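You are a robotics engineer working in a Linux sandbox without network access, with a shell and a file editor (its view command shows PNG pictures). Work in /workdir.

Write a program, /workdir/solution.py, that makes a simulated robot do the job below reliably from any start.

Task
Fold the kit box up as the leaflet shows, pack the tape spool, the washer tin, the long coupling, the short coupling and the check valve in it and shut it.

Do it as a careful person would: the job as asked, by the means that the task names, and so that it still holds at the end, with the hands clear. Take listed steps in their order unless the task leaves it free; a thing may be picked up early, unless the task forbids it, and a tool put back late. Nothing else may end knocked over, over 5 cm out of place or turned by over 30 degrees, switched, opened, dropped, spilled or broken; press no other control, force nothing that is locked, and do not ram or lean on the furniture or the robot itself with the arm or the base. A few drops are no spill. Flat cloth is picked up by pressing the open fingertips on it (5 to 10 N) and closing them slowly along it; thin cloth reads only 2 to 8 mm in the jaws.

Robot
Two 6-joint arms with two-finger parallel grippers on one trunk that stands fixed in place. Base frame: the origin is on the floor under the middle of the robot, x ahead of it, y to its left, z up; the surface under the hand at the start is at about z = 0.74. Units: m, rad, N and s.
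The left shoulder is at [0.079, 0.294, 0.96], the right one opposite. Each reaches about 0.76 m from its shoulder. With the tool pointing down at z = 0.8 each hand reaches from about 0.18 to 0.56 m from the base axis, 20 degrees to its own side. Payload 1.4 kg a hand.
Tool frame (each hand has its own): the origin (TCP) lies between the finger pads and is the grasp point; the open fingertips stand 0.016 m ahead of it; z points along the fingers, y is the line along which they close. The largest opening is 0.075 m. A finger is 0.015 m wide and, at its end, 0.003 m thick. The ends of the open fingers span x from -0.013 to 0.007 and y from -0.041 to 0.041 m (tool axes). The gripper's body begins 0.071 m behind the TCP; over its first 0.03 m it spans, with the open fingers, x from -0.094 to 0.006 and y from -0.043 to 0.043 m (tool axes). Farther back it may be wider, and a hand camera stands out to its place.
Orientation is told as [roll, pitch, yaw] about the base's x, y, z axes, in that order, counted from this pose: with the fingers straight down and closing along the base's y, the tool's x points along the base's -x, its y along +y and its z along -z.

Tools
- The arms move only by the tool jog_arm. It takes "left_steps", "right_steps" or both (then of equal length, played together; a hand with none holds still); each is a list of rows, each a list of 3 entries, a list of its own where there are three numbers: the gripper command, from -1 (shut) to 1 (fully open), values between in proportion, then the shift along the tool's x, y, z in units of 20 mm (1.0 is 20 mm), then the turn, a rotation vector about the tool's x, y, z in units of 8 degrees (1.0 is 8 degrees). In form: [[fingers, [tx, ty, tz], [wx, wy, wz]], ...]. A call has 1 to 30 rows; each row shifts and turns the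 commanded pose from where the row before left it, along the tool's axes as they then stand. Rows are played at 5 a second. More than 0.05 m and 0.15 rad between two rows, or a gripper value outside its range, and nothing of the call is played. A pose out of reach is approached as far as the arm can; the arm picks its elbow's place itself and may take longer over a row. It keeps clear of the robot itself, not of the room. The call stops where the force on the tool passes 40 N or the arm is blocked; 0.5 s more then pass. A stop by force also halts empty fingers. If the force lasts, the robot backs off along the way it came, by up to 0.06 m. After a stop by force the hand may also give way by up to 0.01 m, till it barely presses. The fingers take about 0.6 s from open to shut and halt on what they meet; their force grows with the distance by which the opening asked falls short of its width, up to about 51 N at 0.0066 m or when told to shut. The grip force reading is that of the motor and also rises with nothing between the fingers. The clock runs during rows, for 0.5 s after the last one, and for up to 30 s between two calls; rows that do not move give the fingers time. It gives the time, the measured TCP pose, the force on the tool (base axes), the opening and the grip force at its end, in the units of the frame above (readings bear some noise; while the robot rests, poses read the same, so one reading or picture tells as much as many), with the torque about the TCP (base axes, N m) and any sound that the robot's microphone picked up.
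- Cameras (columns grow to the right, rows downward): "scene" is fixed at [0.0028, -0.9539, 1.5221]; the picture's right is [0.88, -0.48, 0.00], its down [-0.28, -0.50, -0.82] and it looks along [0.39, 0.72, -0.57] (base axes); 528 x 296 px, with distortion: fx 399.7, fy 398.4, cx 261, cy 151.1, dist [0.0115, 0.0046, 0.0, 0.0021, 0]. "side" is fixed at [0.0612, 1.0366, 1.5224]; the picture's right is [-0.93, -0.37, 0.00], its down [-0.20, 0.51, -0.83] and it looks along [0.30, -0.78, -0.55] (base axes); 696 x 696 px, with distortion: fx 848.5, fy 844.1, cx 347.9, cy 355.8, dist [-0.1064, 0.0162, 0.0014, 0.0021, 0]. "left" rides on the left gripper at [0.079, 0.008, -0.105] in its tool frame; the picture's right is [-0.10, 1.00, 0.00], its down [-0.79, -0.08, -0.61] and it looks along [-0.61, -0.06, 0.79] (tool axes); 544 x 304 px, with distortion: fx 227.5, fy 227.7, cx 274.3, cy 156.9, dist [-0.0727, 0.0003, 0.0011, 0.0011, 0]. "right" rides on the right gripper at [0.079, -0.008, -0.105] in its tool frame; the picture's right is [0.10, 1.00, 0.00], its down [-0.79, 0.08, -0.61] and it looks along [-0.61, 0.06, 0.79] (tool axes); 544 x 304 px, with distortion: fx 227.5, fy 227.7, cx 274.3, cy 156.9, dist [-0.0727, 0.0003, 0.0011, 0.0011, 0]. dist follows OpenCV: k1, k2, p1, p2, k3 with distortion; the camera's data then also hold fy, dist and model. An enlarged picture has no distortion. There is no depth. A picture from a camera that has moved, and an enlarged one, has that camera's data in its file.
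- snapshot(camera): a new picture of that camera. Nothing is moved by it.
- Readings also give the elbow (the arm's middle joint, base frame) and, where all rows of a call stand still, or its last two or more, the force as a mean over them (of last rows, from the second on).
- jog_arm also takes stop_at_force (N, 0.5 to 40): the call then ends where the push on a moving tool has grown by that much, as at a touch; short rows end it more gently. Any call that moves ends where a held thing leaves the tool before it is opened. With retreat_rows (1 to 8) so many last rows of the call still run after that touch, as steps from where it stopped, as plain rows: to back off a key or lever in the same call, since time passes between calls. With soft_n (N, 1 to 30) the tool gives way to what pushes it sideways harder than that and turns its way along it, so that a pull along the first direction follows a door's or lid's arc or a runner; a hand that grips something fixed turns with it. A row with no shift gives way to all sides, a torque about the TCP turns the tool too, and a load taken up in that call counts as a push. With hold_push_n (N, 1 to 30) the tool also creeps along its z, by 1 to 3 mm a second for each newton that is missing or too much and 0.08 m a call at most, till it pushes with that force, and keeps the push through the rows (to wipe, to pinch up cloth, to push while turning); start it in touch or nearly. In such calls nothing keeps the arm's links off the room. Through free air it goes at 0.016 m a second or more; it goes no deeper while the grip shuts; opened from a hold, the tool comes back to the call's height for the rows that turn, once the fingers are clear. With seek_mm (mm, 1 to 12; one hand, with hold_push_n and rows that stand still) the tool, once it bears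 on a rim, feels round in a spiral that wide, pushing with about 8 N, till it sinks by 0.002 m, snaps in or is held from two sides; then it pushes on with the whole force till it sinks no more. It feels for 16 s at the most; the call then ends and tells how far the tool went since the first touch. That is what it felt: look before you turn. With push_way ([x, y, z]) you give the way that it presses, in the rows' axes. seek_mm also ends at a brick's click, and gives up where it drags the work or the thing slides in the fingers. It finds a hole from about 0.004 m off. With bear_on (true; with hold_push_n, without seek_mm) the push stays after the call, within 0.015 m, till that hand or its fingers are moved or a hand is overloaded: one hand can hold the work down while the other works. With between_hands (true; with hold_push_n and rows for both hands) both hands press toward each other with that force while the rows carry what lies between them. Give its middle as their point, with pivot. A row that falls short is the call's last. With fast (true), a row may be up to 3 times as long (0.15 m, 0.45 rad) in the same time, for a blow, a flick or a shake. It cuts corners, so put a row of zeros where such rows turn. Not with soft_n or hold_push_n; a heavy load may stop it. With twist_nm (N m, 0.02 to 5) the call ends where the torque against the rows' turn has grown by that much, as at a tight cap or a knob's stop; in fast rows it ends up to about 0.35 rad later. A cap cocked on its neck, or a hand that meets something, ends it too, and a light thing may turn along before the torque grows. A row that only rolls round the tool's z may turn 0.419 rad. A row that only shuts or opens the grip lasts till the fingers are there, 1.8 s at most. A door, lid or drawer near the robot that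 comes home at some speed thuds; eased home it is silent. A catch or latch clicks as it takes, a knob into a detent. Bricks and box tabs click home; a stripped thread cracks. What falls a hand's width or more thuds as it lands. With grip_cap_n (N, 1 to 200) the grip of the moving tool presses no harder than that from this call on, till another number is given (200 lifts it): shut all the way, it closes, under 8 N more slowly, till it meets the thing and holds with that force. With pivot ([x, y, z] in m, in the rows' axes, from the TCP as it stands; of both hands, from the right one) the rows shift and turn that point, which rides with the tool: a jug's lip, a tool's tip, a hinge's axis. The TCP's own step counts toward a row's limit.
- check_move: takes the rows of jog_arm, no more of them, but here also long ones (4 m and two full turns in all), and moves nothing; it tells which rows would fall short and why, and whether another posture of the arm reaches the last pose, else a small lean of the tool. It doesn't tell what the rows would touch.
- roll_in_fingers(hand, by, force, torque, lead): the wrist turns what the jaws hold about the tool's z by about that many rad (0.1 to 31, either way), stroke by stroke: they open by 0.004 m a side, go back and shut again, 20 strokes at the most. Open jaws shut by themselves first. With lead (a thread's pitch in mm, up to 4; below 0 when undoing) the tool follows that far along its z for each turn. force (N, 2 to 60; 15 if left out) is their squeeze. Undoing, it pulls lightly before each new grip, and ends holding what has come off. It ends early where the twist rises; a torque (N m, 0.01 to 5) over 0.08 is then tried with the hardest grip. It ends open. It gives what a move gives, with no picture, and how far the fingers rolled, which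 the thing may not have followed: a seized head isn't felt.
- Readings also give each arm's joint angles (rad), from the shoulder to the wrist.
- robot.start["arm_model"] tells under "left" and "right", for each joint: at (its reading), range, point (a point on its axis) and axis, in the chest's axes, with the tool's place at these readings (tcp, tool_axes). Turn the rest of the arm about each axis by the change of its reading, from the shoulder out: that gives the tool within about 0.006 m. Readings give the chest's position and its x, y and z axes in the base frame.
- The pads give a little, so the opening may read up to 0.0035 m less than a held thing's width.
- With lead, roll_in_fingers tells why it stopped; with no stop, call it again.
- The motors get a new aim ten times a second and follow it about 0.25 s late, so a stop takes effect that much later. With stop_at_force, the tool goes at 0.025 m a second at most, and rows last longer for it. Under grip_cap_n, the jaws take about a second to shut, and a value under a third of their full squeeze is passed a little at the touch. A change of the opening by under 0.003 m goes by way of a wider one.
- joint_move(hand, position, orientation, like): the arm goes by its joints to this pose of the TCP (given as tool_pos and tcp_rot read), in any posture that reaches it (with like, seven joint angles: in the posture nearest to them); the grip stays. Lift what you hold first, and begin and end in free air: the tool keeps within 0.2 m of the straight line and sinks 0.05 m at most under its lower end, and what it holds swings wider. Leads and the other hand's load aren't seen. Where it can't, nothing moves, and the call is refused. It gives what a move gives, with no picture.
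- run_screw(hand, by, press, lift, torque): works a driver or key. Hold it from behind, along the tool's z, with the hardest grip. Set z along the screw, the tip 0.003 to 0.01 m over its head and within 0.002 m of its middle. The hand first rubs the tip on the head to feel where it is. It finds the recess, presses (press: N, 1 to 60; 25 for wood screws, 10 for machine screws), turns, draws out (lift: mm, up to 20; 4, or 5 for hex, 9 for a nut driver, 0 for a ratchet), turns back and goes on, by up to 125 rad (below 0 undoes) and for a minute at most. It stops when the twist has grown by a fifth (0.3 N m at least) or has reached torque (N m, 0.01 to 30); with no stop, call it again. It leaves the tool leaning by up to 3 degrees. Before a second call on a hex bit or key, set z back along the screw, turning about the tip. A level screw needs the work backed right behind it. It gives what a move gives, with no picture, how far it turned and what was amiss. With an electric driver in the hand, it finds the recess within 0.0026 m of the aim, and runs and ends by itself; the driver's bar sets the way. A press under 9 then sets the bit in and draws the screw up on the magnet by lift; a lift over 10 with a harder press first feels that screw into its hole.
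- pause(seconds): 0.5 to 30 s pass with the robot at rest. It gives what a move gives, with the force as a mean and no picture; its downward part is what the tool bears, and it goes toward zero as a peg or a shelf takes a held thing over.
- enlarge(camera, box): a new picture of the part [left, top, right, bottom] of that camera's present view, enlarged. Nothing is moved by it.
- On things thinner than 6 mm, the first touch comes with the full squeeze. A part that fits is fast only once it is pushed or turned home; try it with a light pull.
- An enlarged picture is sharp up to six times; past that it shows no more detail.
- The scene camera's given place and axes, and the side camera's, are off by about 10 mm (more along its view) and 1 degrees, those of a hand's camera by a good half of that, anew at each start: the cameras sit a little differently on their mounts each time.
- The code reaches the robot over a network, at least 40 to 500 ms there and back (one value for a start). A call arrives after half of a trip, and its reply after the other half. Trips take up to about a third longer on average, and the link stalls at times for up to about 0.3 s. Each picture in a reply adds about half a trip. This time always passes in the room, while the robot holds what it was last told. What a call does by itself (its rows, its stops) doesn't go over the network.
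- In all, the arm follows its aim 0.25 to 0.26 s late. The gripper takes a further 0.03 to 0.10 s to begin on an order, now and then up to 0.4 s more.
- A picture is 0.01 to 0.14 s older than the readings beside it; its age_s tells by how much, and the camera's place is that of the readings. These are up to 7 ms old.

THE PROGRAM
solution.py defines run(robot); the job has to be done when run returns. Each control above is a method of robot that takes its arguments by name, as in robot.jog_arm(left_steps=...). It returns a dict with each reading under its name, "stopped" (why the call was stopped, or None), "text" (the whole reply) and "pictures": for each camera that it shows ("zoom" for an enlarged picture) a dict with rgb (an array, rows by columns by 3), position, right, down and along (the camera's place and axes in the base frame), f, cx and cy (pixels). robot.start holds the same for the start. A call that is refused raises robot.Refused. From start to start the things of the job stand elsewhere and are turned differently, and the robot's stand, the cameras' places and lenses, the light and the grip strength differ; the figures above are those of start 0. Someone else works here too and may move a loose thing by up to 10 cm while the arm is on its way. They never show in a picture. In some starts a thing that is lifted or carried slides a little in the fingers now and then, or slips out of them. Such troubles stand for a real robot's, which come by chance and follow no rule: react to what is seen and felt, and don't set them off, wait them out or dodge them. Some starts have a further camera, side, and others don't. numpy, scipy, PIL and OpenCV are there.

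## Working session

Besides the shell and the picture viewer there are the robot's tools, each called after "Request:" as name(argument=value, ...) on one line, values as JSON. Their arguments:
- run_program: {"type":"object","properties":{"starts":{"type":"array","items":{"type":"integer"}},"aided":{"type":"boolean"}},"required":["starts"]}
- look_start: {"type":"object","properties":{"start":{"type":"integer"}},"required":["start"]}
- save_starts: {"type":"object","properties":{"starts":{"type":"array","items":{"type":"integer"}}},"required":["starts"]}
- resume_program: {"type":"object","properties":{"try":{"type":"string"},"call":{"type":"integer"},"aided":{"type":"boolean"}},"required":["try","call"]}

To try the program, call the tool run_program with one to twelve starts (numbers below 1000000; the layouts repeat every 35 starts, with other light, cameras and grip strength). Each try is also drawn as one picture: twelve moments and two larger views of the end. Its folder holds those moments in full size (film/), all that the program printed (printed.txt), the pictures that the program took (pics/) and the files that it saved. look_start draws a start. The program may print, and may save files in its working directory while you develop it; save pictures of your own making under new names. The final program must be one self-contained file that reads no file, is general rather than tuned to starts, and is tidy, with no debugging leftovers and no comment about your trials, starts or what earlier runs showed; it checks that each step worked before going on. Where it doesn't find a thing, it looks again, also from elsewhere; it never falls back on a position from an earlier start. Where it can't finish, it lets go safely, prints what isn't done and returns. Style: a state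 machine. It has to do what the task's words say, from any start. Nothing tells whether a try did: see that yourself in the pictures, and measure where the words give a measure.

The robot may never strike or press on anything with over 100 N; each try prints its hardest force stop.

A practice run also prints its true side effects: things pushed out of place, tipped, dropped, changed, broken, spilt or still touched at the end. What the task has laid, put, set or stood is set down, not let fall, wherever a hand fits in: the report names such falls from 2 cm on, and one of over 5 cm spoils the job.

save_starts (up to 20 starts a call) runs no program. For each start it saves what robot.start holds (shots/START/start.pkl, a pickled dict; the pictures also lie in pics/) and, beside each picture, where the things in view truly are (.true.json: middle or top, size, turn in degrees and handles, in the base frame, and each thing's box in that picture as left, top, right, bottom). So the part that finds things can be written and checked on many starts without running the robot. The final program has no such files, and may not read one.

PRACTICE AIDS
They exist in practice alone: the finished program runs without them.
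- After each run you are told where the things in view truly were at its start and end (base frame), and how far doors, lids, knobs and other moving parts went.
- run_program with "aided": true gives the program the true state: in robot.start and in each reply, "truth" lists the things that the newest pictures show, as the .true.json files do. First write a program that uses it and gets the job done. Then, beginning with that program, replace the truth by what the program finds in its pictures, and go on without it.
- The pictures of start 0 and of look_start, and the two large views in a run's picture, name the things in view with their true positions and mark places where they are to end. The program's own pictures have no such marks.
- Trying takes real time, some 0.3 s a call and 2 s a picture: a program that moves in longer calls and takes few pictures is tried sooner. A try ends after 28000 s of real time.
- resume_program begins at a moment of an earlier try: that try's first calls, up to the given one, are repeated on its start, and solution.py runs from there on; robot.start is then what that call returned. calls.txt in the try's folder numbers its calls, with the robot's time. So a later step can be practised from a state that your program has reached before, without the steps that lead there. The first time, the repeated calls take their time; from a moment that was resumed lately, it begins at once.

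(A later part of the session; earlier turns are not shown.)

```bash
cd /workdir; sed -n 420,760p dev/src/3_job.py
```

```text
    def roll_front_wall(self):
        """Raise the front wall, roll the inner wall over the ears and squeeze its tabs home."""
        def aim(y, z, tilt=0, opening=0, force=(0, 0), **details):
            return self.box.aim((-30, y, z), (0, 22, tilt), (3, opening / 2, TIP[2]), force=(0, *force),
                                opening=opening, **details)

        def astride(y, z, tilt=0, opening=0, force=(0, 0), **details):
            return self.box.aim((-30, y, z), (0, 22, tilt), (3, 0, TIP[2]), force=(0, *force),
                                opening=opening, **details)

        def raising(angle, tilt, push=2):
            (cos, sin), (cos_tilt, sin_tilt) = cos_sin(angle), cos_sin(tilt)
            return aim(-HALF_Y - 106 * cos - 20 * sin_tilt - 6 * cos_tilt,
                       CARD / 2 + 106 * sin - 20 * cos_tilt + 6 * sin_tilt, tilt,
                       force=(push * (sin + cos / 2), 0.7 * push * cos))

        def rolling(angle, opening):
            cos, sin = cos_sin(angle)
            return aim(-HALF_Y + 30 * sin - 2 * cos, 53 + 30 * cos + 2 * sin, 0, opening,
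                       (4.5 * cos + 1, -4.5 * sin))

        driver, arm, first = self.driver, self.front, self.box.angles["front"]
        driver.travel(arm, aim(-205, 90, -30))
        driver.go(arm, aim(-205, 60, -35), aim(-195, 22, -35), raising(first, -35, 0))
        driver.go(arm, raising(first + 8, -35), raising(45, -32), raising(60, -25), raising(75, -12),
                  raising(90, 0), stride=10)
        driver.go(arm, rolling(0, 0), rolling(30, 20), rolling(60, 55), stride=10)
        driver.go(arm, rolling(90, 60), stride=7)
        driver.clicks = 0
        driver.go(arm, *[aim(-47, 38, 0, 60, (1.5, -8))] * 2, *[aim(-47, 36, 0, 38, (1.5, -8))] * 2, stride=7)
        driver.go(arm, *[aim(-52, 14, 0, 28, (2, -9))] * 3, stride=7)
        for height, grip in ((14, 20), (29, 30), (22, 30), (29, 30)):
            driver.go(arm, *[astride(-73, 14, force=(2, -2))] * 6, stride=7, grip=FULL_GRIP)
            log('  squeezed', arm.gap, driver.clicks, self.felt(arm))
            if height > 14:
                driver.go(arm, *[astride(-72, 14, 0, 12, (2, 0))] * 2, *[astride(-72, height, 0, 12, (2, 2))] * 2,
                          stride=7)
            driver.go(arm, *[astride(-73, height, force=(2, 0))] * 5, grip=grip)
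            log('  regrip', arm.gap, self.felt(arm))
            for tilt in (6, 12, 18, 24):    # tilting the grip drags the inner wall down
                driver.go(arm, astride(-73 - 10 * cos_sin(tilt)[1], height, tilt, force=(0, -8),
                                       torque=(grip * (height - 46) / 1000, 0, 0)), twist=0.05)
                log('  seat', arm.gap, driver.clicks)
                if driver.clicks >= 2:
                    break
            driver.go(arm, astride(-73, height, force=(2, -2)), twist=0.05)
            if driver.clicks:
                break
            driver.go(arm, *[astride(-72, height, 0, 14, (2, 0))] * 2, astride(-72, 14, 0, 14, (2, -6)), stride=7)
        driver.go(arm, astride(-70, height, 0, 20), astride(-66, height, 0, 35), astride(-66, 95, 0, 35),
                  grip=FULL_GRIP)

    def press_wall_top(self):
        def aim(height, push=0):
            return self.box.aim((0, -70, height), (80, 5), force=(0, 0, -push), opening=0)

        self.driver.travel(self.front, aim(90))
        self.driver.go(self.front, aim(60))
        self.driver.go(self.front, aim(54, 10), aim(53, 20), aim(53, 20), stride=5)
        self.driver.go(self.front, aim(54, 5), aim(56), aim(90))

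    def raise_lid(self):
        """Lift the lid over the box until its flap hangs above the front wall."""
        def aim(y, z, tilt=0, force=(0, 0), **details):
            return self.box.aim((0, y, z), (0, 10, tilt), force=(0, *force), **details)

        def lifting(angle, tilt, push=1.2):
            (cos, sin), (cos_tilt, sin_tilt) = cos_sin(angle), cos_sin(tilt)
            return aim(HALF_Y + 195 * cos - 22 * sin_tilt + 8 * cos_tilt,
                       CARD / 2 + 195 * sin - 22 * cos_tilt - 8 * sin_tilt, tilt,
                       (-push * (sin + cos / 2), 0.7 * push * cos))

        def lowering(angle):
            cos, sin = cos_sin(angle)
            return aim(HALF_Y - 105 * sin + 4 * cos, 52.5 + 105 * cos + 2 * sin, min(25, angle + 5),
                       (-2 * cos, -2 * sin))

        driver, front, rear, first = self.driver, self.front, self.rear, self.box.angles["back"]
        driver.travel(rear, aim(335, 150, 45, opening=0))
        driver.travel(front, aim(-73, 100, opening=30))
        driver.go(front, aim(-73, 30))
        driver.go(front, *[aim(-73, 30, opening=0)] * 4, aim(-73, 30, force=(0, -10)))
        if not 5 < front.gap < 14:
            raise Setback("the front wall isn't in the fingers")
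        if first + self.box.angles["lid"] < 60:
            driver.go(rear, aim(320, 55, 50), lifting(first, 50, 0))
            driver.go(rear, lifting(first + 8, 48), lifting(45, 35), lifting(60, 25), stride=15)
        else:
            driver.go(rear, lifting(55, 25, 0))
        driver.go(rear, lifting(75, 12), lifting(90, 0), stride=15)
        driver.go(rear, lowering(0), lowering(10))
        driver.go(front, aim(-73, 30), *[aim(-73, 30, opening=30)] * 3, aim(-75, 68), aim(-115, 68, -30),
                  aim(-100, 42, -35, opening=0), aim(-83, 38, -35))
        driver.go(rear, *map(lowering, (25, 40, 50, 62)))

    def tuck_flap(self):
        """Push the flap in behind the front wall and shut the lid.

        The rear hand straddles the lid's crease: one finger backs the box, the other sets how
        far the lid stands open.
        """
        def at_flap(y, z, push=0, press=0, tilt=-22):
            return box.aim((0, y, z), (0, 10, tilt), flap_tip, force=(0, push, -press), opening=0)

        def at_back(y, z, tilt=34, push=0, press=0):
            return box.aim((0, y, z), (0, 10, tilt), back_tip, force=(0, -push, -press),
                           torque=(0.066 * press, 0, 0), opening=FULL_OPENING)

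        def slope():
            """How steeply the lid stands open under the rear hand's upper finger."""
            _, y, z = self.felt(rear, np.multiply(back_tip, (1, -1, 1))) - self.felt(rear, back_tip) * (0, 1, 0)
            return np.degrees(np.arctan2(z - 55.4, -y - 3))

        def depth():
            """How far the front fingertips are inside the front wall's inner face."""
            return self.felt(front, flap_tip)[1] - self.felt(rear, back_tip)[1] + 148

        driver, box, front, rear = self.driver, self.box, self.front, self.rear
        flap_tip, back_tip = (TIP[0], 3, TIP[2]), (TIP[0], FULL_OPENING / 2, TIP[2])
        driver.go(front, at_flap(-118, 46, tilt=-32), at_flap(-123, 128, tilt=-32), at_flap(-62, 132, tilt=-32))
        driver.go(front, at_flap(-62, 114, tilt=-32), at_flap(-66, 100, 0.3, 1, -32), stride=8)
        driver.go(rear, box.aim((0, 0, 135), (0, 10, 25)), at_back(95, 110), at_back(92, 60), at_back(88, 40))
        driver.settle(rear)
        driver.go(rear, at_back(82, 40, press=1))
        driver.go(front, at_flap(-62, 114), at_flap(-64, 135), at_flap(-120, 125))
        for extra in (0, 3, 6):
            driver.move({front: [at_flap(-112, 68 + 2 * extra)], rear: [at_back(82, 40, 34 + extra, press=1)]})
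            driver.settle(front)
            log('  before tuck', slope(), self.felt(front, flap_tip), self.felt(rear, back_tip))
            driver.photograph(front)  # DEV
            for y, z, push in ((-90, 67, 0.5), (-82, 63, 1.5), (-72, 61, 2.5), (-64, 61, 3), (-58, 61, 3.5),
                               (-56, 61, 4.5), (-56, 61, 5.5)):
                driver.move({front: [at_flap(y, z + extra, push)], rear: [at_back(81, 40, 34 + extra, push, 2)]}, 6)
                log('  tuck', round(slope()), round(depth()), self.felt(front, flap_tip).round(), self.felt(rear, back_tip).round())
                if depth() > 7:
                    break
            if depth() > 4:
                break
        else:
            raise Setback("the flap won't go in")
        driver.photograph(front)  # DEV
        y, push = min(y, -59), min(push, 4)
        for share in (0.2, 0.4, 0.6, 0.8, 1, 1.2):
            height, tilt = 40 - 10 * min(share, 1), 34 - 14 * min(share, 1)
            driver.move({front: [at_flap(y, 56 - 6 * share, push, 1)],
                         rear: [at_back(81, height, tilt, push, 2 + 7.5 * share)]}, 6, 0.03)
            log('  down', round(slope()), round(depth()), self.felt(front, flap_tip).round(), self.felt(rear, back_tip).round())
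            if slope() < 12:
                break
        else:
            raise Setback("the lid won't go down")
        driver.photograph(front)  # DEV
        driver.move({front: [at_flap(-72, 62)], rear: [at_back(83, height, tilt, 0, 4)]}, 6)
        driver.go(front, at_flap(-88, 68), at_flap(-80, 105), at_flap(-52, 100), at_flap(-52, 85))
        driver.move({front: [at_flap(-54, 54, 0, 6)], rear: [at_back(95, 70)]}, 10)
        driver.go(front, at_flap(-54, 54, 0, 9), stride=10)
        log('  pressed', self.felt(front, flap_tip))
        driver.go(front, at_flap(-54, 56), at_flap(-54, 80), at_flap(-100, 160), stride=10)
        driver.go(rear, at_back(170, 170))


# ---------------------------------------------------------------- moving the parts

class Packer(Folder):
    """The hand movements that pick up and set down the parts."""

    def room(self, aim, opening, part):
        """How far the hand stays from the table, the raised panels and the other parts."""
        hulls = hand_hulls(opening)
        points = apply(aim.tool, np.vstack([np.linspace(first, second, 6) for hull in hulls
                                            for first, second in itertools.combinations(hull, 2)]))
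        gaps = [3 * apply(aim.tool, hulls[-1])[:, 2].min()]
        for other in self.parts:
            if other is not part and other.place is not None:
                aside = np.linalg.norm(points[:, :2] - other.place, axis=1) - other.extent
                gaps.append(np.maximum(aside, points[:, 2] - other.height).min())
        edges = self.box.edges()
        gaps.append(cKDTree(points).query(edges[edges[:, 2] > 25])[0].min(initial=np.inf) - 4)
        return min(gaps)

    def choose_attitude(self, arm, part, place, opening, heading=None):
        """The best (yaw, lean) to hold the part at a place, or None if it is out of reach."""
        outward = np.degrees(np.arctan2(*(place - arm.points[0, :2])[::-1]))
        turns = range(-100, 101, 20) if heading is None else [
            wrap(heading + turn - outward) for turn in (0, 90, 180, 270, -20, 20, 160, 200)]
        options = []
        for turn, lean in itertools.product(turns, (-5, 5, 14, 22, 30, 36, 42)):
            if place[0] > 520 and (lean < 20 or abs(turn) > 60):
                continue
            grasp = Grasp(place, part.grip_height, outward + turn, lean)
            leeway = min(arm.leeway(grasp.aim(opening=opening)), arm.leeway(grasp.hover(opening)))
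            if leeway > 0.03:
                along = 0 if heading is None else abs(cos_sin(outward + turn - heading)[1])
                options.append((min(self.room(grasp.aim(), opening, part), 10) + 30 * min(leeway, 0.15)
                                - abs(turn) / 50 - abs(lean - 14) / 12 - 6 * along, grasp))
        return max(options, key=lambda option: option[0])[1] if options else None

    def pull_closer(self, arm, part):
        """Slide a part that is too far off to grasp, with a fingertip on its top."""
        def aim(inward, height, tilt, push=0, pull=0):
            return Frame().aim(np.r_[part.place - inward * way, part.height + height],
                               (outward - 90 * arm.side, 0, -tilt * arm.side),
                               force=np.r_[-pull * way, -push], opening=0)

        driver, way = self.driver, part.place - arm.points[0, :2]
        outward, distance = np.degrees(np.arctan2(way[1], way[0])), np.linalg.norm(way)
        way, last = way / distance, np.clip(distance - 610, 40, 90)
        for first, tilt in itertools.product(part.radius * np.array([-0.3, 0, 0.3, 0.6]), (52, 58, 64)):
            if arm.leeway(aim(first, 12, tilt)) > 0.02:
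                break
        else:
            raise Setback(f"the {part.name} is out of reach")
        driver.travel(arm, aim(55, 45, tilt))
        expected = part.place
        if not self.see_close(arm, part) or np.linalg.norm(part.place - expected) > 10:
            return
        driver.go(arm, aim(first, 12, tilt))
        driver.go(arm, aim(first, 3, tilt), *[aim(first, 1, tilt, push) for push in range(6)], stride=6)
        log('  pull', apply(arm.tool, TIP))
        if apply(arm.tool, TIP)[2] > part.height - 9:
            driver.go(arm, aim(first + 5, 1, tilt, 5, 2), aim(last, 1, tilt, 5, 2), aim(last, 1, tilt, 2), stride=6)
            part.place = part.place - (last - first) * way
        driver.go(arm, aim(first, 12, tilt), aim(55, 45, tilt))

    def see_close(self, arm, part):
        """Take a part's place from a close view; returns whether it was about where expected."""
        picture = self.driver.photograph(arm)
        patch = Patch(picture, part.place)
        score, place = patch.match(part, part.heading, 25) if patch.in_view else (0, None)
        log('  close-up', part.name, round(score, 2), place)
        if score < min(part.least_match, 0.5):
            self.note_parts([picture], [part], ANY_HEADING)
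            return False
        part.place = place
        return True

    def approach(self, part):
        """Hover over a part with open fingers and see it from there; returns arm and grasp."""
        for _ in range(8):
            self.find_lost_parts()
            arm = self.driver.arms[int(part.place[1] < 0)]
            self.go_home(self.driver.other(arm))
            opening = min(FULL_OPENING, 2 * part.extent + 24)
            grasp = self.choose_attitude(arm, part, part.place, opening, part.heading)
            if grasp is None:
                self.pull_closer(arm, part)
                continue
            self.driver.travel(arm, grasp.hover(opening))
            if self.see_close(arm, part) and np.linalg.norm(part.place - grasp.place) < 10:
                grasp.place = part.place
                return arm, grasp
        raise Setback(f"the {part.name} can't be made out")

    def pick(self, arm, part, grasp):
        self.driver.go(arm, grasp.aim(part.height + 6), stride=15)
        self.driver.go(arm, grasp.aim(8), grasp.aim(3), stride=10)
        self.driver.settle(arm)
        self.driver.go(arm, grasp.aim(), *[grasp.aim(opening=0)] * 6, grip=25)
        log('  grip', part.name, arm.gap, arm.squeeze)
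        if not 1.1 * part.radius < arm.gap < 2 * part.extent + 8:
            self.driver.go(arm, *[grasp.aim(opening=2 * part.extent + 20)] * 3, grasp.hover(), grip=FULL_GRIP)
            raise Setback(f"the {part.name} isn't in the fingers")

    def transfer(self, part, choose_place):
        """Pick a part up and set it down at the (x, y, z) that choose_place(part, arm) gives."""
        driver = self.driver
        arm, source = self.approach(part)
        *place, floor = choose_place(part, arm)
        goal = self.choose_attitude(arm, part, np.array(place), 2 * part.radius + 14)
        if goal is None:
            raise Setback(f"there is no way to set the {part.name} down")
        goal.height += floor
        stages = [Grasp(source.place + share * (goal.place - source.place), source.height,
                        *(source.axes + share * (goal.axes - source.axes))) for share in np.linspace(0, 1, 13)]
        self.pick(arm, part, source)
        part.place = None
        lifts = driver.lifts([stage.aim().tool for stage in stages], arm.gap).clip(18)
        try:
            driver.go(arm, *[Aim(clear_of_trunk(stage.aim(lift).tool)) for stage, lift in zip(stages, lifts)],
                      carrying=True, stride=25)
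            driver.go(arm, goal.aim(15), goal.aim(6), goal.aim(0, force=(0, 0, -2)), stride=12, carrying=True)
        except Setback:
            part.place = apply(arm.tool, TIP)[:2]
            raise
        driver.go(arm, *[goal.aim(opening=arm.gap + 14)] * 3, goal.aim(max(lifts[-1], 60)), grip=FULL_GRIP)
        part.place = goal.place
        if part.heading is not None:
            part.heading += goal.axes[0] - source.axes[0]

    def check_contents(self):
        for arm in (self.front, self.rear):
            frame = Frame(self.box.x, self.box.y, 0, arm.side)
            self.go_home(self.driver.other(arm))
            self.driver.travel(arm, frame.aim((0, 0, 0), (-95, -5, -10), 125 * UP, opening=FULL_OPENING))
            picture = self.driver.photograph(arm)
            for part in self.parts:
                patch = Patch(picture, part.place)
                log('  inside', part.name, patch.in_view and patch.match(part, part.heading, 20))

    def distance_to_others(self, part, place):
        return min(np.linalg.norm(other.place - place) - other.extent - part.extent
                   for other in self.parts if other is not part)

    def parking_place(self, part, arm):
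        places = [np.array([x, y * arm.side]) for y in (385, 420, 455)
                  for x in np.arange(max(300, self.table_edge + 60), 520, 20)]
        return *max(places, key=lambda place: min(self.distance_to_others(part, place), 55)
                    - np.linalg.norm(place - part.place) / 20), 0

    def packing_place(self, part, arm):
        shifts = sorted(itertools.product(range(-120, 121, 4), range(-80, 81, 4)), key=np.linalg.norm)
        for spot in np.add(shifts, part.slot):
            place = self.box.world((*spot, CARD))
            if self.is_inside(part, place[:2], 2) and self.distance_to_others(part, place[:2]) > 6:
                return place
        raise Setback(f"there is no room for the {part.name}")

    def is_inside(self, part, place, margin=0):
        return (np.abs(self.box.local((*place, 0))[:2] - (0, 2)) + part.extent + margin < (78, 58)).all()

    def is_in_the_way(self, part):
        edges = self.box.edges()
        return ((part.place[0] < 680 and abs(part.place[1]) < 355)
                or np.linalg.norm(edges[:, :2] - part.place, axis=1).min() < 50)


class Grasp:
    """A place and attitude (yaw, lean) of the fingertips at a part."""

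    def __init__(self, place, height, *axes):
        self.place, self.height, self.axes = place, height, np.array(axes, float)

    def aim(self, lift=0, **details):
        """The aim `lift` higher; an outstretched hand draws back as it rises."""
        back = np.array(cos_sin(self.axes[0])) * lift * np.clip(self.axes[1] - 25, 0, 15) / 30
        return Frame().aim((*(self.place - back), self.height + lift), self.axes, **details)

    def hover(self, opening=None):
        return self.aim(85, opening=opening)
```

```bash
cd /workdir; cat dev/src/4_states.py dev/src/9_dev.py
```

```text
# ---------------------------------------------------------------- the job

# Presses, as (angle, force) on the way. The ears resist the side walls until they have bent.
FIRST_WALL_PRESS = [(90, 4), (110, 4), (125, 6), (140, 7), (150, 10), (160, 16), (160, 24)]
WALL_PRESS = [(90, 1.5), (110, 3), (125, 5), (140, 7), (150, 10), (160, 16), (160, 24)]
WING_PRESS = [(90, 4), (110, 4.5), (125, 5.5), (140, 6), (170, 7), (170, 10)]
FLAP_PRESS = [(90, 4), (105, 4.5)]       # leaves the flap springy enough to hold the lid shut
STARTED = 19                            # the angle from which a fingertip can raise a panel


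class State(enum.Enum):
    """The steps of the job in their order, each with the tries that it may take."""

    SURVEY = "finding the box and the parts", 3
    CLEAR = "clearing room to fold", 16
    CREASE_SIDES = "creasing the side walls", 12
    FOLD_SIDES = "standing the side walls up", 9
    FOLD_EARS = "folding the ears in", 6
    CREASE_FRONT = "creasing the front wall", 5
    ROLL_FRONT = "rolling the front wall over", 4
    CREASE_LID = "creasing the lid's wings and flap", 16
    FOLD_LID = "standing the lid's wings and flap up", 6
    CREASE_BACK = "creasing the back wall", 5
    PACK = "packing the parts", 18
    SHUT = "shutting the lid", 4
    DONE = "", 0


# The range in which each state may leave the hinges that it works on.
UNSURE = {State.CREASE_SIDES: dict.fromkeys(SIDES, (0, 60)),
          State.FOLD_SIDES: {**dict.fromkeys(SIDES, (0, 110)), **dict.fromkeys(EARS, (-50, 30))},
          State.FOLD_EARS: dict.fromkeys(EARS, (-50, 90)),
          State.CREASE_FRONT: {"front": (0, 45)},
          State.ROLL_FRONT: {"front": (10, 100)},
          State.CREASE_LID: dict.fromkeys(LID_RIMS, (0, 60)),
          State.FOLD_LID: dict.fromkeys(LID_RIMS, (0, 110)),
          State.CREASE_BACK: {"back": (0, 40)},
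          State.SHUT: {"lid": (0, 95), "back": (0, 95)}}
MISHAPS = {State.ROLL_FRONT: [dict(front=50, top=0, inner=0), dict(front=52, top=56, inner=61)],
           State.SHUT: [dict(back=50, lid=5, flap=55), dict(back=55, lid=45, flap=60)]}


class Job(Packer):
    """The state machine. Each state's method does one piece of work and names the next state."""

    disturbed = False

    def on_survey(self):
        self.survey()
        return State.CLEAR

    def on_clear(self):
        self.find_lost_parts()
        in_the_way = [part for part in self.parts if self.is_in_the_way(part)]
        if in_the_way:
            self.transfer(max(in_the_way, key=lambda part: abs(part.place[1]) - part.place[0]), self.parking_place)
            return State.CLEAR
        self.look()
        return State.CREASE_SIDES

    def crease_until_held(self, name, *pinch):
        if any(self.crease(*pinch) for _ in range(3)):
            self.box.angles[name] = 0.65 * self.box.angles[name] + 15
        self.look()

    def on_crease_sides(self):
        if self.box.angles["side", NEAR] < STARTED:
            self.bring(-125, least_x=self.table_edge + 154, tolerance=22)
            self.crease_until_held(("side", NEAR), self.front, (-142.2, 0), (1, 0), 90, 8, 73)
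        elif self.box.angles["side", FAR] < STARTED:
            self.bring(-120, most_x=412)
            self.crease_until_held(("side", FAR), self.front, (142.2, -20), (-1, 0), 90, 8, 73)
        else:
            return State.FOLD_SIDES
        return State.CREASE_SIDES

    def on_fold_sides(self):
        low = [name for name in SIDES if self.box.angles[name] < 85]
        if not low:
            return State.FOLD_EARS
        if min(self.box.angles[name] for name in low) < 10:
            return State.CREASE_SIDES
        self.bring(-110, tolerance=28)
        with self.holding_down(self.rear, (-10, 58), 21):
            for name in low:
                fresh, far = self.box.angles[name] < 70, name[1] == FAR
                presses = [FIRST_WALL_PRESS] * int(fresh) + [WALL_PRESS] * (2 if far or not fresh else 1)
                self.push_over(self.front, name, -50, 43 if far else 38, (90, 5, 3 * far), presses)
                self.box.angles[name] = 88
        self.look()
        return State.FOLD_SIDES

    def on_fold_ears(self):
        out = [name for name in EARS if self.box.angles[name] < 55]
        if not out:
            return State.CREASE_FRONT
        self.bring(-10)
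        for sy, arm in ((-1, self.front), (1, self.rear)):
            if any(name[2] == sy for name in out):
                self.go_home(arm)
                with self.holding_down(self.driver.other(arm), (0, -112 * sy), 13):
                    for name in out:
                        if name[2] == sy:
                            self.fold_ear(arm, name)
        self.look()
        return State.FOLD_EARS

    def on_crease_front(self):
        if self.box.angles["front"] > 14:
            return State.ROLL_FRONT
        self.bring(-25, tolerance=35)
        self.carry_by_wall(self.usual_place(-40), tipping=55)
        self.box.angles["front"] = 21
        self.look()
        return State.CREASE_FRONT

    def on_roll_front(self):
        self.bring(-40)
        with self.holding_down(self.rear, (-10, 45), 20):
            self.roll_front_wall()
        self.box.angles.update(front=90, top=85, inner=95)
        self.look()
        if self.box.angles["front"] < 80:
            raise Setback("the front wall has sprung back")
        self.press_wall_top()
        return State.CREASE_LID

    def on_crease_lid(self):
        if self.box.angles["wing", NEAR] < STARTED:
            self.bring(-40, least_x=self.table_edge + 146, tolerance=25)
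            self.crease_until_held(("wing", NEAR), self.rear, (-130, 214), (1, 0), -90, 0, 65)
        elif self.box.angles["wing", FAR] < STARTED:
            self.bring(-40, tolerance=25)
            self.crease_until_held(("wing", FAR), self.rear, (130, 214), (-1, 0), -90, 12, 65)
        elif self.box.angles["flap"] < STARTED:
            self.bring(-40, tolerance=25)
            self.crease_until_held("flap", self.rear, (15, 313.3), (0, -1), 0, 0, 65)
        else:
            return State.FOLD_LID
        return State.CREASE_LID

    def on_fold_lid(self):
        low = [name for name in LID_RIMS if self.box.angles[name] < (46 if name == "flap" else 87)]
        if not low:
            return State.CREASE_BACK
        if min(self.box.angles[name] for name in low) < 10:
            return State.CREASE_LID
        self.bring(-40, tolerance=25)
        with self.holding_down(self.front, (0, 142), 21):
            for name in low:
                if name == "flap":
                    self.push_over(self.rear, name, 0, 30, (0, 10), [FLAP_PRESS])
                else:
                    self.push_over(self.rear, name, 219, 30, (-90, 22), [WING_PRESS])
                self.box.angles[name] = 56 if name == "flap" else 93
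        self.look()
        return State.FOLD_LID

    def on_crease_back(self):
        if self.box.angles["back"] > 7:
            return State.PACK
        self.bring(-40, tolerance=25)
        self.carry_by_wall(self.usual_place(-30), tipping=-56)
        self.box.angles["back"] = 17
        self.look()
        return State.CREASE_BACK

    def on_pack(self):
        waiting = [part for part in self.parts if not part.packed]
        if not waiting:
            self.check_contents()
            self.look()
            return State.SHUT
        part = min(waiting, key=lambda part: part.tries // 3)
        part.tries += 1
        self.transfer(part, self.packing_place)
        part.packed = True
        return State.PACK

    def on_shut(self):
        self.bring(-45, tolerance=25)
        self.raise_lid()
        self.tuck_flap()
        self.box.angles.update(back=88, lid=93, flap=87)
        self.look()
        if self.box.angles["back"] + self.box.angles["lid"] < 170:
            raise Setback("the lid has sprung open")
        return State.DONE

    def let_go(self):
        """Stop pressing, set down what a hand holds, open the fingers and lift both hands."""
        driver = self.driver
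        driver.move({arm: [Aim(arm.tool, arm.wrench / 2), Aim(arm.tool)] for arm in driver.arms})
        for arm in driver.arms:
            tool = arm.tool.copy()
            if arm.gap > 14 and arm.squeeze > 8 and not arm.opening:
                tool[2, 3] -= apply(tool, TIP)[2] - 6
                driver.go(arm, Aim(tool), stride=10)
            raised = pose(tool[:3, 3] + max(0, 110 - tool[2, 3]) * (UP - tool[:3, 2]) / 2, tool[:3, :3])
            opening = min(FULL_OPENING, arm.gap + 20 * (arm.gap > 1))
            driver.go(arm, *[Aim(tool, opening=opening)] * 3, Aim(raised), grip=FULL_GRIP)

    def step(self, state):
        """Run one state; after a setback, let go, stay in it and begin with a look."""
        self.unsure, self.mishaps = UNSURE.get(state, {}), MISHAPS.get(state, [])
        try:
            if self.disturbed:
                self.look()
                self.disturbed = False
            return getattr(self, "on_" + state.name.lower())()
        except Setback as setback:
            print(f"While {state.value[0]}: {setback}.")
        with contextlib.suppress(Setback):
            self.let_go()
        self.disturbed = state is not State.SURVEY
        return state

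    def work(self, state=State.SURVEY):
        tries = dict.fromkeys(State, 0)
        while tries[state] < state.value[1]:
            tries[state] += 1
            state = self.step(state)
        with contextlib.suppress(Setback):
            for arm in self.driver.arms:
                self.go_home(arm)
        left = list(State)[list(State).index(state):-1]
        print("Not done: " + "; ".join(step.value[0] for step in left) + "." if left
              else "The box is folded, packed and shut.")


def run(robot):
    Job(robot).work()


# ======================= development harness (not in the final file)
import pickle, base64, io, time, traceback, builtins
np.set_printoptions(precision=1, suppress=True, linewidth=200, legacy='1.25')
LOGF = open('log.txt', 'w')
def log(*a): builtins.print(*a, file=LOGF, flush=True)
def print(*a): log('PRINT', *a); builtins.print(*a)
class _P(pickle.Pickler):
    def persistent_id(s, o):
        if isinstance(o, Recorder): return 'ROBOT'
        return o.__name__ if isinstance(o, type) and globals().get(o.__name__) is o and o.__module__ == Arm.__module__ else None
class _U(pickle.Unpickler):
    def persistent_load(s, n): return globals().get(n)
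def dumps(o):
    f = io.BytesIO(); _P(f).dump(o); return f.getvalue()
def loads(b): return _U(io.BytesIO(b)).load()
REC = dict(calls=[], pics=[], fits=[]); TRUTH = {}; OLD = {}
TN = {'front': 'front wall', 'top': 'wall top', 'inner': 'inner wall', 'back': 'back wall', 'lid': 'lid', 'flap': 'lid flap'}
def tname(n, mirror):
    if n in TN: return 'kit box ' + TN[n]
    s = 'kit box ' + ('left' if n[1] * mirror < 0 else 'right')
    return s + {'side': ' side', 'wing': ' lid wing', 'ear': (' front ear' if n[-1] < 0 else ' back ear')}[n[0]]
def short(n): return n if n in TN else n[0][0].upper() + 'nf'[n[1] > 0] + ('FB'[n[2] > 0] if len(n) > 2 else '')
def true_box(tr):
    k = tr['kit box']; m = 1 if abs(k['yaw']) < 90 else -1
    b = Box(k['centre'][0] * 1000, k['centre'][1] * 1000, k['yaw'] if m > 0 else wrap(k['yaw'] + 180), m)
    b.angles = {n: tr.get(tname(n, m), {}).get('now', 0) for n in HINGES}; return b
def note_fit(pictures, box, fitting):
    REC['fits'].append(dict(pics=[p.index for p in pictures], box=box, fitting=fitting, before=copy.deepcopy(ROBOT.job.box)))
    t = true_box(TRUTH) if 'kit box' in TRUTH else None
    log(f'  FIT#{len(REC["fits"]) - 1} {fitting:.2f} {box.x:.1f} {box.y:.1f} {box.yaw:.1f}', f'({t.x:.0f} {t.y:.0f} {t.yaw:.0f})' if t else '',
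        *[f'{short(n)}={a:.0f}' + (f'({t.angles[n]:.0f})' if t else '') for n, a in box.angles.items() if len(pictures) > 1 and (a or t and abs(t.angles[n]) > 3)])
class Recorder:
    def __init__(s, robot):
        s.robot = robot; s.start = robot.start; s.Refused = robot.Refused; s.n = 0; s.job = None; s.clock = 0
        for t in robot.start.get('truth') or []: TRUTH[t['name']] = t
    def __getattr__(s, name):
        def f(**k):
            r = getattr(s.robot, name)(**k); s.n += 1; s.clock = r.get('clock', s.clock)
            for t in r.get('truth') or []: TRUTH[t['name']] = t
            x = [l for l in r['text'].split('\n') if not l.startswith(('left_', 'right_', 'chest', 'clock')) and 'allow a turn' not in l and 'stops so far' not in l]
            fr = [f for f in traceback.extract_stack() if f.name not in ('f', 'call', 'play', 'move', 'go', 'travel', 'settle', 'photograph')][-1]
            if x and name == 'jog_arm': log('   TEXT', s.n, fr.name, [l[:130] for l in x])
            if 'kit box' in TRUTH and name == 'jog_arm':
                t = true_box(TRUTH); now = {**{short(n): a for n, a in t.angles.items()}, 'x': t.x, 'y': t.y, 'yaw': t.yaw}
                ch = {n: a for n, a in now.items() if abs(a - OLD.get(n, 0)) >= 2}; OLD.update(ch)
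                if ch: log('    .', s.n, fr.name, *[f'{n}={a:.0f}' for n, a in ch.items()])
            arms = {a.name: dict(wanted=a.wanted, heading=a.heading, wrench=a.wrench, command=a.command) for a in s.job.driver.arms} if s.job else None
            REC['calls'].append(dict(n=s.n, name=name, by=fr.name, args={a: b if name != 'jog_arm' or not a.endswith('steps') else len(b) for a, b in k.items()}, arms=arms, r={a: b for a, b in r.items() if a not in ('pictures', 'truth')}))
            return r
        return f
_init = Picture.__init__
def _rec_init(s, raw, camera, blockers):
    _init(s, raw, camera, blockers); s.index = len(REC['pics'])
    REC['pics'].append(dict(raw={k: v for k, v in raw.items() if k != 'rgb'}, camera=camera, blockers=blockers, truth=dict(TRUTH), call=len(REC['calls']) - 1))
Picture.__init__ = _rec_init
class Halt(Exception): pass
_step = Job.step
def _rec_step(s, state):
    open(f'state_{ROBOT.n}.pkl', 'wb').write(dumps((s, state.name, ROBOT.n, TRUTH)))
    log('==', state.name, 'call', ROBOT.n, 'clock', ROBOT.clock, 'real', round(time.time() - T0))
    if state.name == STOP: raise Halt
    return _step(s, state)
Job.step = _rec_step
def run(robot):
    global ROBOT, T0
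    ROBOT = Recorder(robot); T0 = time.time(); job = None
    REC['start'] = {k: v for k, v in robot.start.items() if k != 'pictures'}
    try:
        if STATE:
            job, name, ROBOT.n, tr = loads(base64.b64decode(STATE)); TRUTH.update(tr)
        else: job, name = Job(ROBOT), 'SURVEY'
        ROBOT.job = job; job.work(State[name])
    except Halt: pass
    except Exception: log(traceback.format_exc()); print('EXC')
    finally:
        log('END clock', ROBOT.clock, 'real', round(time.time() - T0)); REC['job'] = job; open('rec.pkl', 'wb').write(dumps(REC))
```

```bash
cd /workdir; cat dev/src/2_vision.py
```

```text
# ---------------------------------------------------------------- the box

CARD = 3.0
WALL = 51.0             # height of the walls
FLAP = 43.0             # width of the lid's wings and flap
HALF_X, HALF_Y = 91.5, 76.5
LID_START, LID_END, WING_X = 127.5, 270.5, 86.9


def describe_blank():
    """Hinges (parent, point, axis) and panel outlines of the flat blank.

    The origin is the middle of the base, y points to the lid and x away from the robot.
    """
    def rectangle(x0, x1, y0, y1):
        return [(x0, y0), (x1, y0), (x1, y1), (x0, y1)]

    hinges = {"front": ("base", (0, -HALF_Y), (-1, 0)), "top": ("front", (0, -127.5), (-1, 0)),
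              "inner": ("top", (0, -134.2), (-1, 0)), "back": ("base", (0, HALF_Y), (1, 0)),
              "lid": ("back", (0, LID_START), (1, 0)), "flap": ("lid", (0, LID_END), (1, 0))}
    panels = [("base", rectangle(-HALF_X, HALF_X, -HALF_Y, HALF_Y)),
              ("front", rectangle(-93, 93, -127.5, -HALF_Y)),
              ("top", rectangle(-89.5, 89.5, -134.2, -127.5)),
              ("inner", [(-86.5, -182.5), (86.5, -182.5), (89, -134.2), (-89, -134.2)]),
              ("back", rectangle(-91.3, 91.3, HALF_Y, LID_START)),
              ("lid", rectangle(-88, 88, LID_START, LID_END)),
              ("flap", [(-82.5, LID_END), (82.5, LID_END), (70.5, 313.3), (-70.5, 313.3)])]
    wing = [(WING_X, 134), (96, 136), (104.5, 141.5), (113, 151), (121.5, 164), (130, 181),
            (130, 247), (WING_X, 264.4)]
    ear = [(95.2, 73), (141, 73), (141, 112), (131, 132), (95.2, 132)]
    for sx in (-1, 1):
        hinges["side", sx] = ("base", (sx * HALF_X, 0), (0, -sx))
        hinges["wing", sx] = ("lid", (sx * WING_X, 0), (0, -sx))
        panels += [(("side", sx), rectangle(sx * HALF_X, sx * 142.2, -73.7, 73.7)),
                   (("wing", sx), np.multiply(wing, (sx, 1))),
                   ("inner", rectangle(sx * 34, sx * 68, -185.7, -175))]
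        for sy in (-1, 1):
            hinges["ear", sx, sy] = (("side", sx), (0, sy * 73), (sy, 0))
            panels.append((("ear", sx, sy), np.multiply(ear, (sx, sy))))
    return hinges, [(name, np.c_[outline, np.full(len(outline), CARD / 2)])
                    for name, outline in panels]


def sample_edges(spacing=5):
    """Panel number, point and direction of samples along all panel edges."""
    samples = []
    for number, (_, outline) in enumerate(PANELS):
        for first, second in zip(outline, np.roll(outline, -1, axis=0)):
            length = np.linalg.norm(second - first)
            count = int(length / spacing) if length > 9 else 0
            samples += [(number, first + (second - first) * (i + 0.5) / count,
                         (second - first) / length) for i in range(count)]
    return [np.array(column) for column in zip(*samples)]


HINGES, PANELS = describe_blank()
EDGE_PANELS, EDGE_POINTS, EDGE_DIRECTIONS = sample_edges()
PANEL_MIDDLES = np.array([outline.mean(axis=0) for _, outline in PANELS])
PANEL_SOLIDS = [np.vstack([outline - UP * CARD / 2, outline + UP * CARD / 2])
                for _, outline in PANELS]


def fold(name, *angles):
    """Where a panel lies in the box's axes, given the hinge angles from the base out to it."""
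    if not angles:
        return np.eye(4)
    parent, point, axis = HINGES[name]
    return fold(parent, *angles[:-1]) @ about(np.r_[point, CARD / 2], (*axis, 0), angles[-1])


class Box(Frame):
    """Place and hinge angles of the box as last seen."""

    def __init__(self, *place):
        super().__init__(*place)
        self.angles = dict.fromkeys(HINGES, 0.0)

    def changed(self, names, values):
        """A copy with another x, y and yaw (the first values) and other angles."""
        result = self.bent(dict(zip(names, values[3:])))
        result.x, result.y, result.yaw = values[:3]
        return result

    def bent(self, angles):
        """A copy with some other angles."""
        result = copy.copy(self)
        result.angles = {**self.angles, **angles}
        return result

    def panel_poses(self):
        poses = {"base": self.transform}
        for name, (parent, _, _) in HINGES.items():
            angle = self.angles[name]
            poses[name] = poses[parent] @ fold(name, angle) if angle else poses[parent]
        return np.array([poses[name] for name, _ in PANELS])

    def edges(self):
        return carry(self.panel_poses()[EDGE_PANELS], EDGE_POINTS)

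    def solids(self):
        return [apply(*pair) for pair in zip(self.panel_poses(), PANEL_SOLIDS)]


# ---------------------------------------------------------------- seeing

class Picture:
    """An undistorted hand camera picture, balanced so that the table is grey."""

    FOCAL, CENTRE, SIZE = 220.0, np.array([320.0, 186.0]), (640, 360)

    def __init__(self, raw, camera, blockers):
        self.camera = camera
        lens = np.array([[raw["f"], 0, raw["cx"]], [0, raw.get("fy", raw["f"]), raw["cy"]], [0, 0, 1]])
        ideal = np.array([[self.FOCAL, 0, self.CENTRE[0]], [0, self.FOCAL, self.CENTRE[1]], [0, 0, 1]])
        columns, rows = cv2.initUndistortRectifyMap(
            lens, np.array(raw.get("dist", np.zeros(5)), float), None, ideal, self.SIZE, cv2.CV_32FC1)
        height, width = raw["rgb"].shape[:2]
        hidden = cv2.dilate(self.silhouette(blockers), np.ones((13, 21), np.uint8))
        self.valid = ((columns > 1) & (columns < width - 2) & (rows > 1) & (rows < height - 2)
                      & (hidden == 0))
        rgb = cv2.remap(raw["rgb"].astype(np.float32), columns, rows, cv2.INTER_LINEAR)
        glaring = rgb > 249
        pixels = rgb[self.valid][::7] + 1
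        redness = pixels[:, 0] / pixels[:, 2]
        grey = pixels[(redness > 0.8) & (redness < 1.3) & (pixels[:, 1] > 40) & (pixels[:, 1] < 240)]
        if len(grey) > 200:
            rgb = np.where(glaring.all(axis=2)[..., None], rgb, rgb * np.median(grey[:, 1:2] / grey, axis=0))
        self.rgb = rgb
        smooth = cv2.GaussianBlur(rgb, (0, 0), 0.7)
        self.warmth = smooth[..., 0] - smooth[..., 2]
        least = np.where(glaring.any(axis=2), 0.1, 0.19)
        self.cardness = (np.clip((self.warmth / (smooth[..., 0] + 12) - least) / 0.08, -1, 1)
                         * self.valid * np.where(glaring.all(axis=2), 0.35, 1))

    def project(self, points, camera=None):
        camera = self.camera if camera is None else camera
        seen = (points - camera[:3, 3]) @ camera[:3, :3]
        return self.CENTRE + self.FOCAL * seen[..., :2] / np.maximum(seen[..., 2:], 10)

    def silhouette(self, solids, camera=None):
        """Mask of the pixels that convex solids cover."""
        camera = self.camera if camera is None else camera
        mask = np.zeros(self.SIZE[::-1], np.uint8)
        for solid in solids:
            if ((solid - camera[:3, 3]) @ camera[:3, 2]).max() > 10:
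                hull = cv2.convexHull(np.int32(16 * self.project(solid, camera)))
                cv2.fillConvexPoly(mask, hull, 1, shift=4)
        return mask

    def overhead(self, layer, xs, ys, height):
        """A layer of the picture as it lies in a level plane: rows along x, columns along y."""
        grid = np.stack(np.meshgrid(xs, ys, [height], indexing="ij"), axis=-1)[:, :, 0]
        pixels = self.project(grid).astype(np.float32)
        return cv2.remap(layer.astype(np.float32), pixels, None, cv2.INTER_LINEAR)

    def agreement(self, solids):
        """Card pixels less other pixels within the solids' silhouette."""
        return float(self.cardness[self.silhouette(solids) > 0].sum())

    def match_edges(self, box, camera, reach):
        """Pair samples of the box's outline with card edges up to `reach` pixels away.

        Returns their panels, points on the panels, pixels and normals, and the number in view.
        """
        def sample(layer, pixels, order=1):
            return map_coordinates(layer, [pixels[..., 1], pixels[..., 0]], order=order)

        poses = box.panel_poses()[EDGE_PANELS]
        points, faces = carry(poses, EDGE_POINTS), poses[:, :3, 2]
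        pixels = self.project(points, camera)
        along = self.project(carry(poses, EDGE_POINTS + EDGE_DIRECTIONS), camera) - pixels
        normals = along[:, ::-1] * (1, -1) / (np.linalg.norm(along, axis=1)[:, None] + 1e-9)
        inward = self.project(carry(poses, PANEL_MIDDLES[EDGE_PANELS]), camera) - pixels
        normals *= np.where((normals * inward).sum(axis=1) > 0, -1, 1)[:, None]
        facing = np.sign(((camera[:3, 3] - points) * faces).sum(axis=1))[:, None] * CARD / 2
        bulge = ((self.project(points + faces * facing, camera) - pixels) * normals).sum(axis=1)[:, None]
        beyond = pixels + normals * np.abs(bulge)
        pixels = pixels + normals * np.maximum(bulge, 0)
        covered, valid = self.silhouette(box.solids(), camera), self.valid.view(np.uint8)
        visible = (points - camera[:3, 3]) @ camera[:3, 2] > 40
        for distance in (2, 4.5):
            visible &= sample(covered, beyond + distance * normals, 0) == 0
        for distance in (-3, 3):
            visible &= sample(valid, pixels + distance * normals, 0) > 0
        steps = np.arange(-reach - 3, reach + 3.01, 0.25)
        lines = pixels[:, None] + normals[:, None] * steps[:, None]
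        warmth, cardness = sample(self.warmth, lines), sample(self.cardness, lines)
        drop = ((warmth[:, 8:-16] - warmth[:, 16:-8])
                * (cardness[:, 4:-20] > 0.3) * (cardness[:, 24:] < -0.3))
        found = visible & (drop.max(axis=1) > 8)
        pixels = pixels + normals * steps[12:-12][drop.argmax(axis=1)][:, None]
        local = EDGE_POINTS + UP * facing * (bulge > 0)
        return EDGE_PANELS[found], local[found], pixels[found], normals[found], visible.sum()


def carry(poses, points):
    """Each point by its own pose."""
    return np.einsum("nij,nj->ni", poses[:, :3, :3], points) + poses[:, :3, 3]


def fit_edges(pictures, layout, values, expected, spread, reaches):
    """Adjust values until the box and cameras of layout(values) fit the card's edges.

    Returns the values, their information matrix and the share of the outline that fits.
    """
    def misses(trial):
        box, cameras = layout(trial)
        poses = box.panel_poses()
        return np.concatenate([
            ((picture.project(carry(poses[panels], points), camera) - pixels) * normals).sum(axis=1)
            for picture, camera, (panels, points, pixels, normals, _)
            in zip(pictures, cameras, matches)])

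    spread = np.asarray(spread, float)
    for reach in reaches:
        box, cameras = layout(values)
        matches = [picture.match_edges(box, camera, reach)
                   for picture, camera in zip(pictures, cameras)]
        for _ in range(2):
            miss = misses(values)
            slopes = np.transpose([misses(values + step) - miss
                                   for step in np.diag(spread / 1000)]) * 1000
            change = np.zeros(len(values))
            for _ in range(6):
                weights = 1 / (1 + ((miss + slopes @ change) / (reach / 4)) ** 2)
                information = slopes.T @ (slopes * weights[:, None]) + np.eye(len(values))
                change = -np.linalg.solve(
                    information, slopes.T @ (weights * miss) + (values - expected) / spread)
            values = values + change * spread
    fitting = (np.abs(misses(values)) < 1.5).sum() / max(40, sum(match[-1] for match in matches))
    return values, information / np.outer(spread, spread), fitting


def locate_camera(picture, box):
    """Camera pose from which the box looks as in the picture, its information, and the fit."""
    values, information, fitting = fit_edges(
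        [picture], lambda six: (box, [picture.camera @ nudge(six)]), np.zeros(6), 0,
        [20] * 3 + [0.1] * 3, (30, 20, 12, 6, 3, 2))
    return picture.camera @ nudge(values), information, fitting


def search_blank(picture):
    """The likeliest places of the flat blank, one for each way round."""
    cell = 5
    xs, ys = np.arange(-150, 1000, cell), np.arange(-750, 750, cell)
    chart = picture.overhead(picture.cardness, xs, ys, CARD)
    guesses = []
    for mirror in (1, -1):
        scored = []
        for yaw in range(-90, 90, 4):
            template = np.zeros((141, 141), np.float32)
            for solid in Box(0, 0, yaw, mirror).solids():
                outline = np.int32(16 * (solid[:, 1::-1] / cell + 70))
                cv2.fillConvexPoly(template, cv2.convexHull(outline), 1, shift=4)
            _, score, _, (column, row) = cv2.minMaxLoc(cv2.matchTemplate(chart, template, cv2.TM_CCORR))
            scored.append((score, xs[row + 70], ys[column + 70], yaw, mirror))
        guesses.append(Box(*max(scored)[1:]))
    return guesses


def search_box(pictures, box, unsure, radius):
    """The box, moved by up to `radius`, as it covers the most card, and how much that is.

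    `unsure` gives the range of each hinge whose angle is to be found.
    """
    def agreement(values):
        solids = box.changed(names, values).solids()
        return (sum(picture.agreement(solids) for picture in pictures)
                - np.abs(values - expected)[3:].sum())

    names = list(unsure)
    expected = np.array([box.x, box.y, box.yaw] + [box.angles[name] for name in names], float)
    units, shifts = np.eye(len(expected)), np.arange(-radius, radius + 1, 40)
    best = max((expected + x * units[0] + y * units[1] for x in shifts for y in shifts), key=agreement)
    for stride in (20, 8, 3):
        for i, name in enumerate(names, 3):
            angles = np.arange(unsure[name][0], unsure[name][1] + 1, 5)
            best = max([best] + [best + (angle - best[i]) * units[i] for angle in angles], key=agreement)
        steps = [sign * stride * units[i] / (1, 1, 3)[i] for i in range(3) for sign in (1, -1)]
        for _ in range(12):
            previous, best = best, max([best] + [best + step for step in steps], key=agreement)
            if best is previous:
                break
    return box.changed(names, best), agreement(best)


def fit_box(pictures, box, names, leeway=30):
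    """The box with its place and the named angles fitted to the card's edges, and the fit."""
    def layout(values):
        wobbles = values[3 + len(names):].reshape(-1, 2)
        return (box.changed(names, values),
                [picture.camera @ nudge((0, 0, 0, *wobble, 0))
                 for picture, wobble in zip(pictures, wobbles)])

    still = [0] * 2 * len(pictures)
    expected = np.array([box.x, box.y, box.yaw] + [box.angles[name] for name in names] + still, float)
    spread = [leeway, leeway, leeway / 3] + [3] * len(names) + [0.001] * len(still)
    values, _, fitting = fit_edges(pictures, layout, expected, expected, spread, (8, 5, 3, 2))
    return box.changed(names, values), fitting


def calibrate(arms, views):
    """Fit each arm's joint offsets, footing and camera mount to views of the flat blank.

    A view is (arm, joint readings, blank, camera pose that fits this blank, its information).
    Returns the blank at its fitted place, each view's misfit and the largest correction, both
    in standard deviations.
    """
    def adopt(scaled):
        values = usual + scaled * spread
        for arm, (offsets, footing, mount) in zip(arms, values[:36].reshape(2, 3, 6)):
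            arm.offsets, arm.footing = offsets, nudge(footing)
            arm.mount = arm.stated_mount @ nudge(mount)
        return first.changed([], values[36:])

    def misfits(scaled):
        place = adopt(scaled).transform
        rows = [whiten @ difference(place @ relative, arm.true_pose(joints) @ arm.mount)
                for arm, joints, relative, whiten in fixed]
        # The world's axes are tied to the readings straight ahead of each shoulder.
        rows += [np.ravel([(arm.true_pose(joints) - arm.forward(joints)[0])[:3, 3] / 3
                           for joints in ahead]) for arm in arms]
        return np.array(rows)

    ahead = [arms[0].solve(pose((x, arms[0].points[0, 1], 60), TOOL_DOWN))[0] for x in (300, 450)]
    jitter = np.diag([0.5] * 3 + [0.002] * 3) ** 2
    fixed = [(arm, joints, inverse(blank.transform) @ camera,
              np.linalg.cholesky(np.linalg.inv(np.linalg.inv(information) + jitter)).T)
             for arm, joints, blank, camera, information in views]
    first = views[0][2]
    usual = np.concatenate([np.r_[np.zeros(8), -5, 0.003 * arm.side, -0.019, np.zeros(7)] for arm in arms]
                           + [(first.x, first.y, first.yaw)])
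    spread = np.array(([0.04] * 6 + [10, 8, 5, 0.004, 0.004, 0.01] + [5] * 3 + [0.01] * 3) * 2
                      + [100, 100, 30])
    scaled = np.zeros(len(usual))
    for _ in range(3):
        miss = misfits(scaled).ravel()
        slopes = np.transpose([misfits(scaled + step / 1000).ravel() - miss
                               for step in np.eye(len(scaled))]) * 1000
        change, weights = None, np.ones(len(miss))
        for _ in range(8):
            change = -np.linalg.solve(slopes.T @ (slopes * weights[:, None]) + np.eye(len(scaled)),
                                      slopes.T @ (weights * miss) + scaled)
            weights = np.repeat(1 / (1 + ((miss + slopes @ change).reshape(-1, 6) ** 2).mean(axis=1) / 3), 6)
        scaled = scaled + change
    return adopt(scaled), np.abs(misfits(scaled)[:len(views)]).max(axis=1), np.abs(scaled).max()
```

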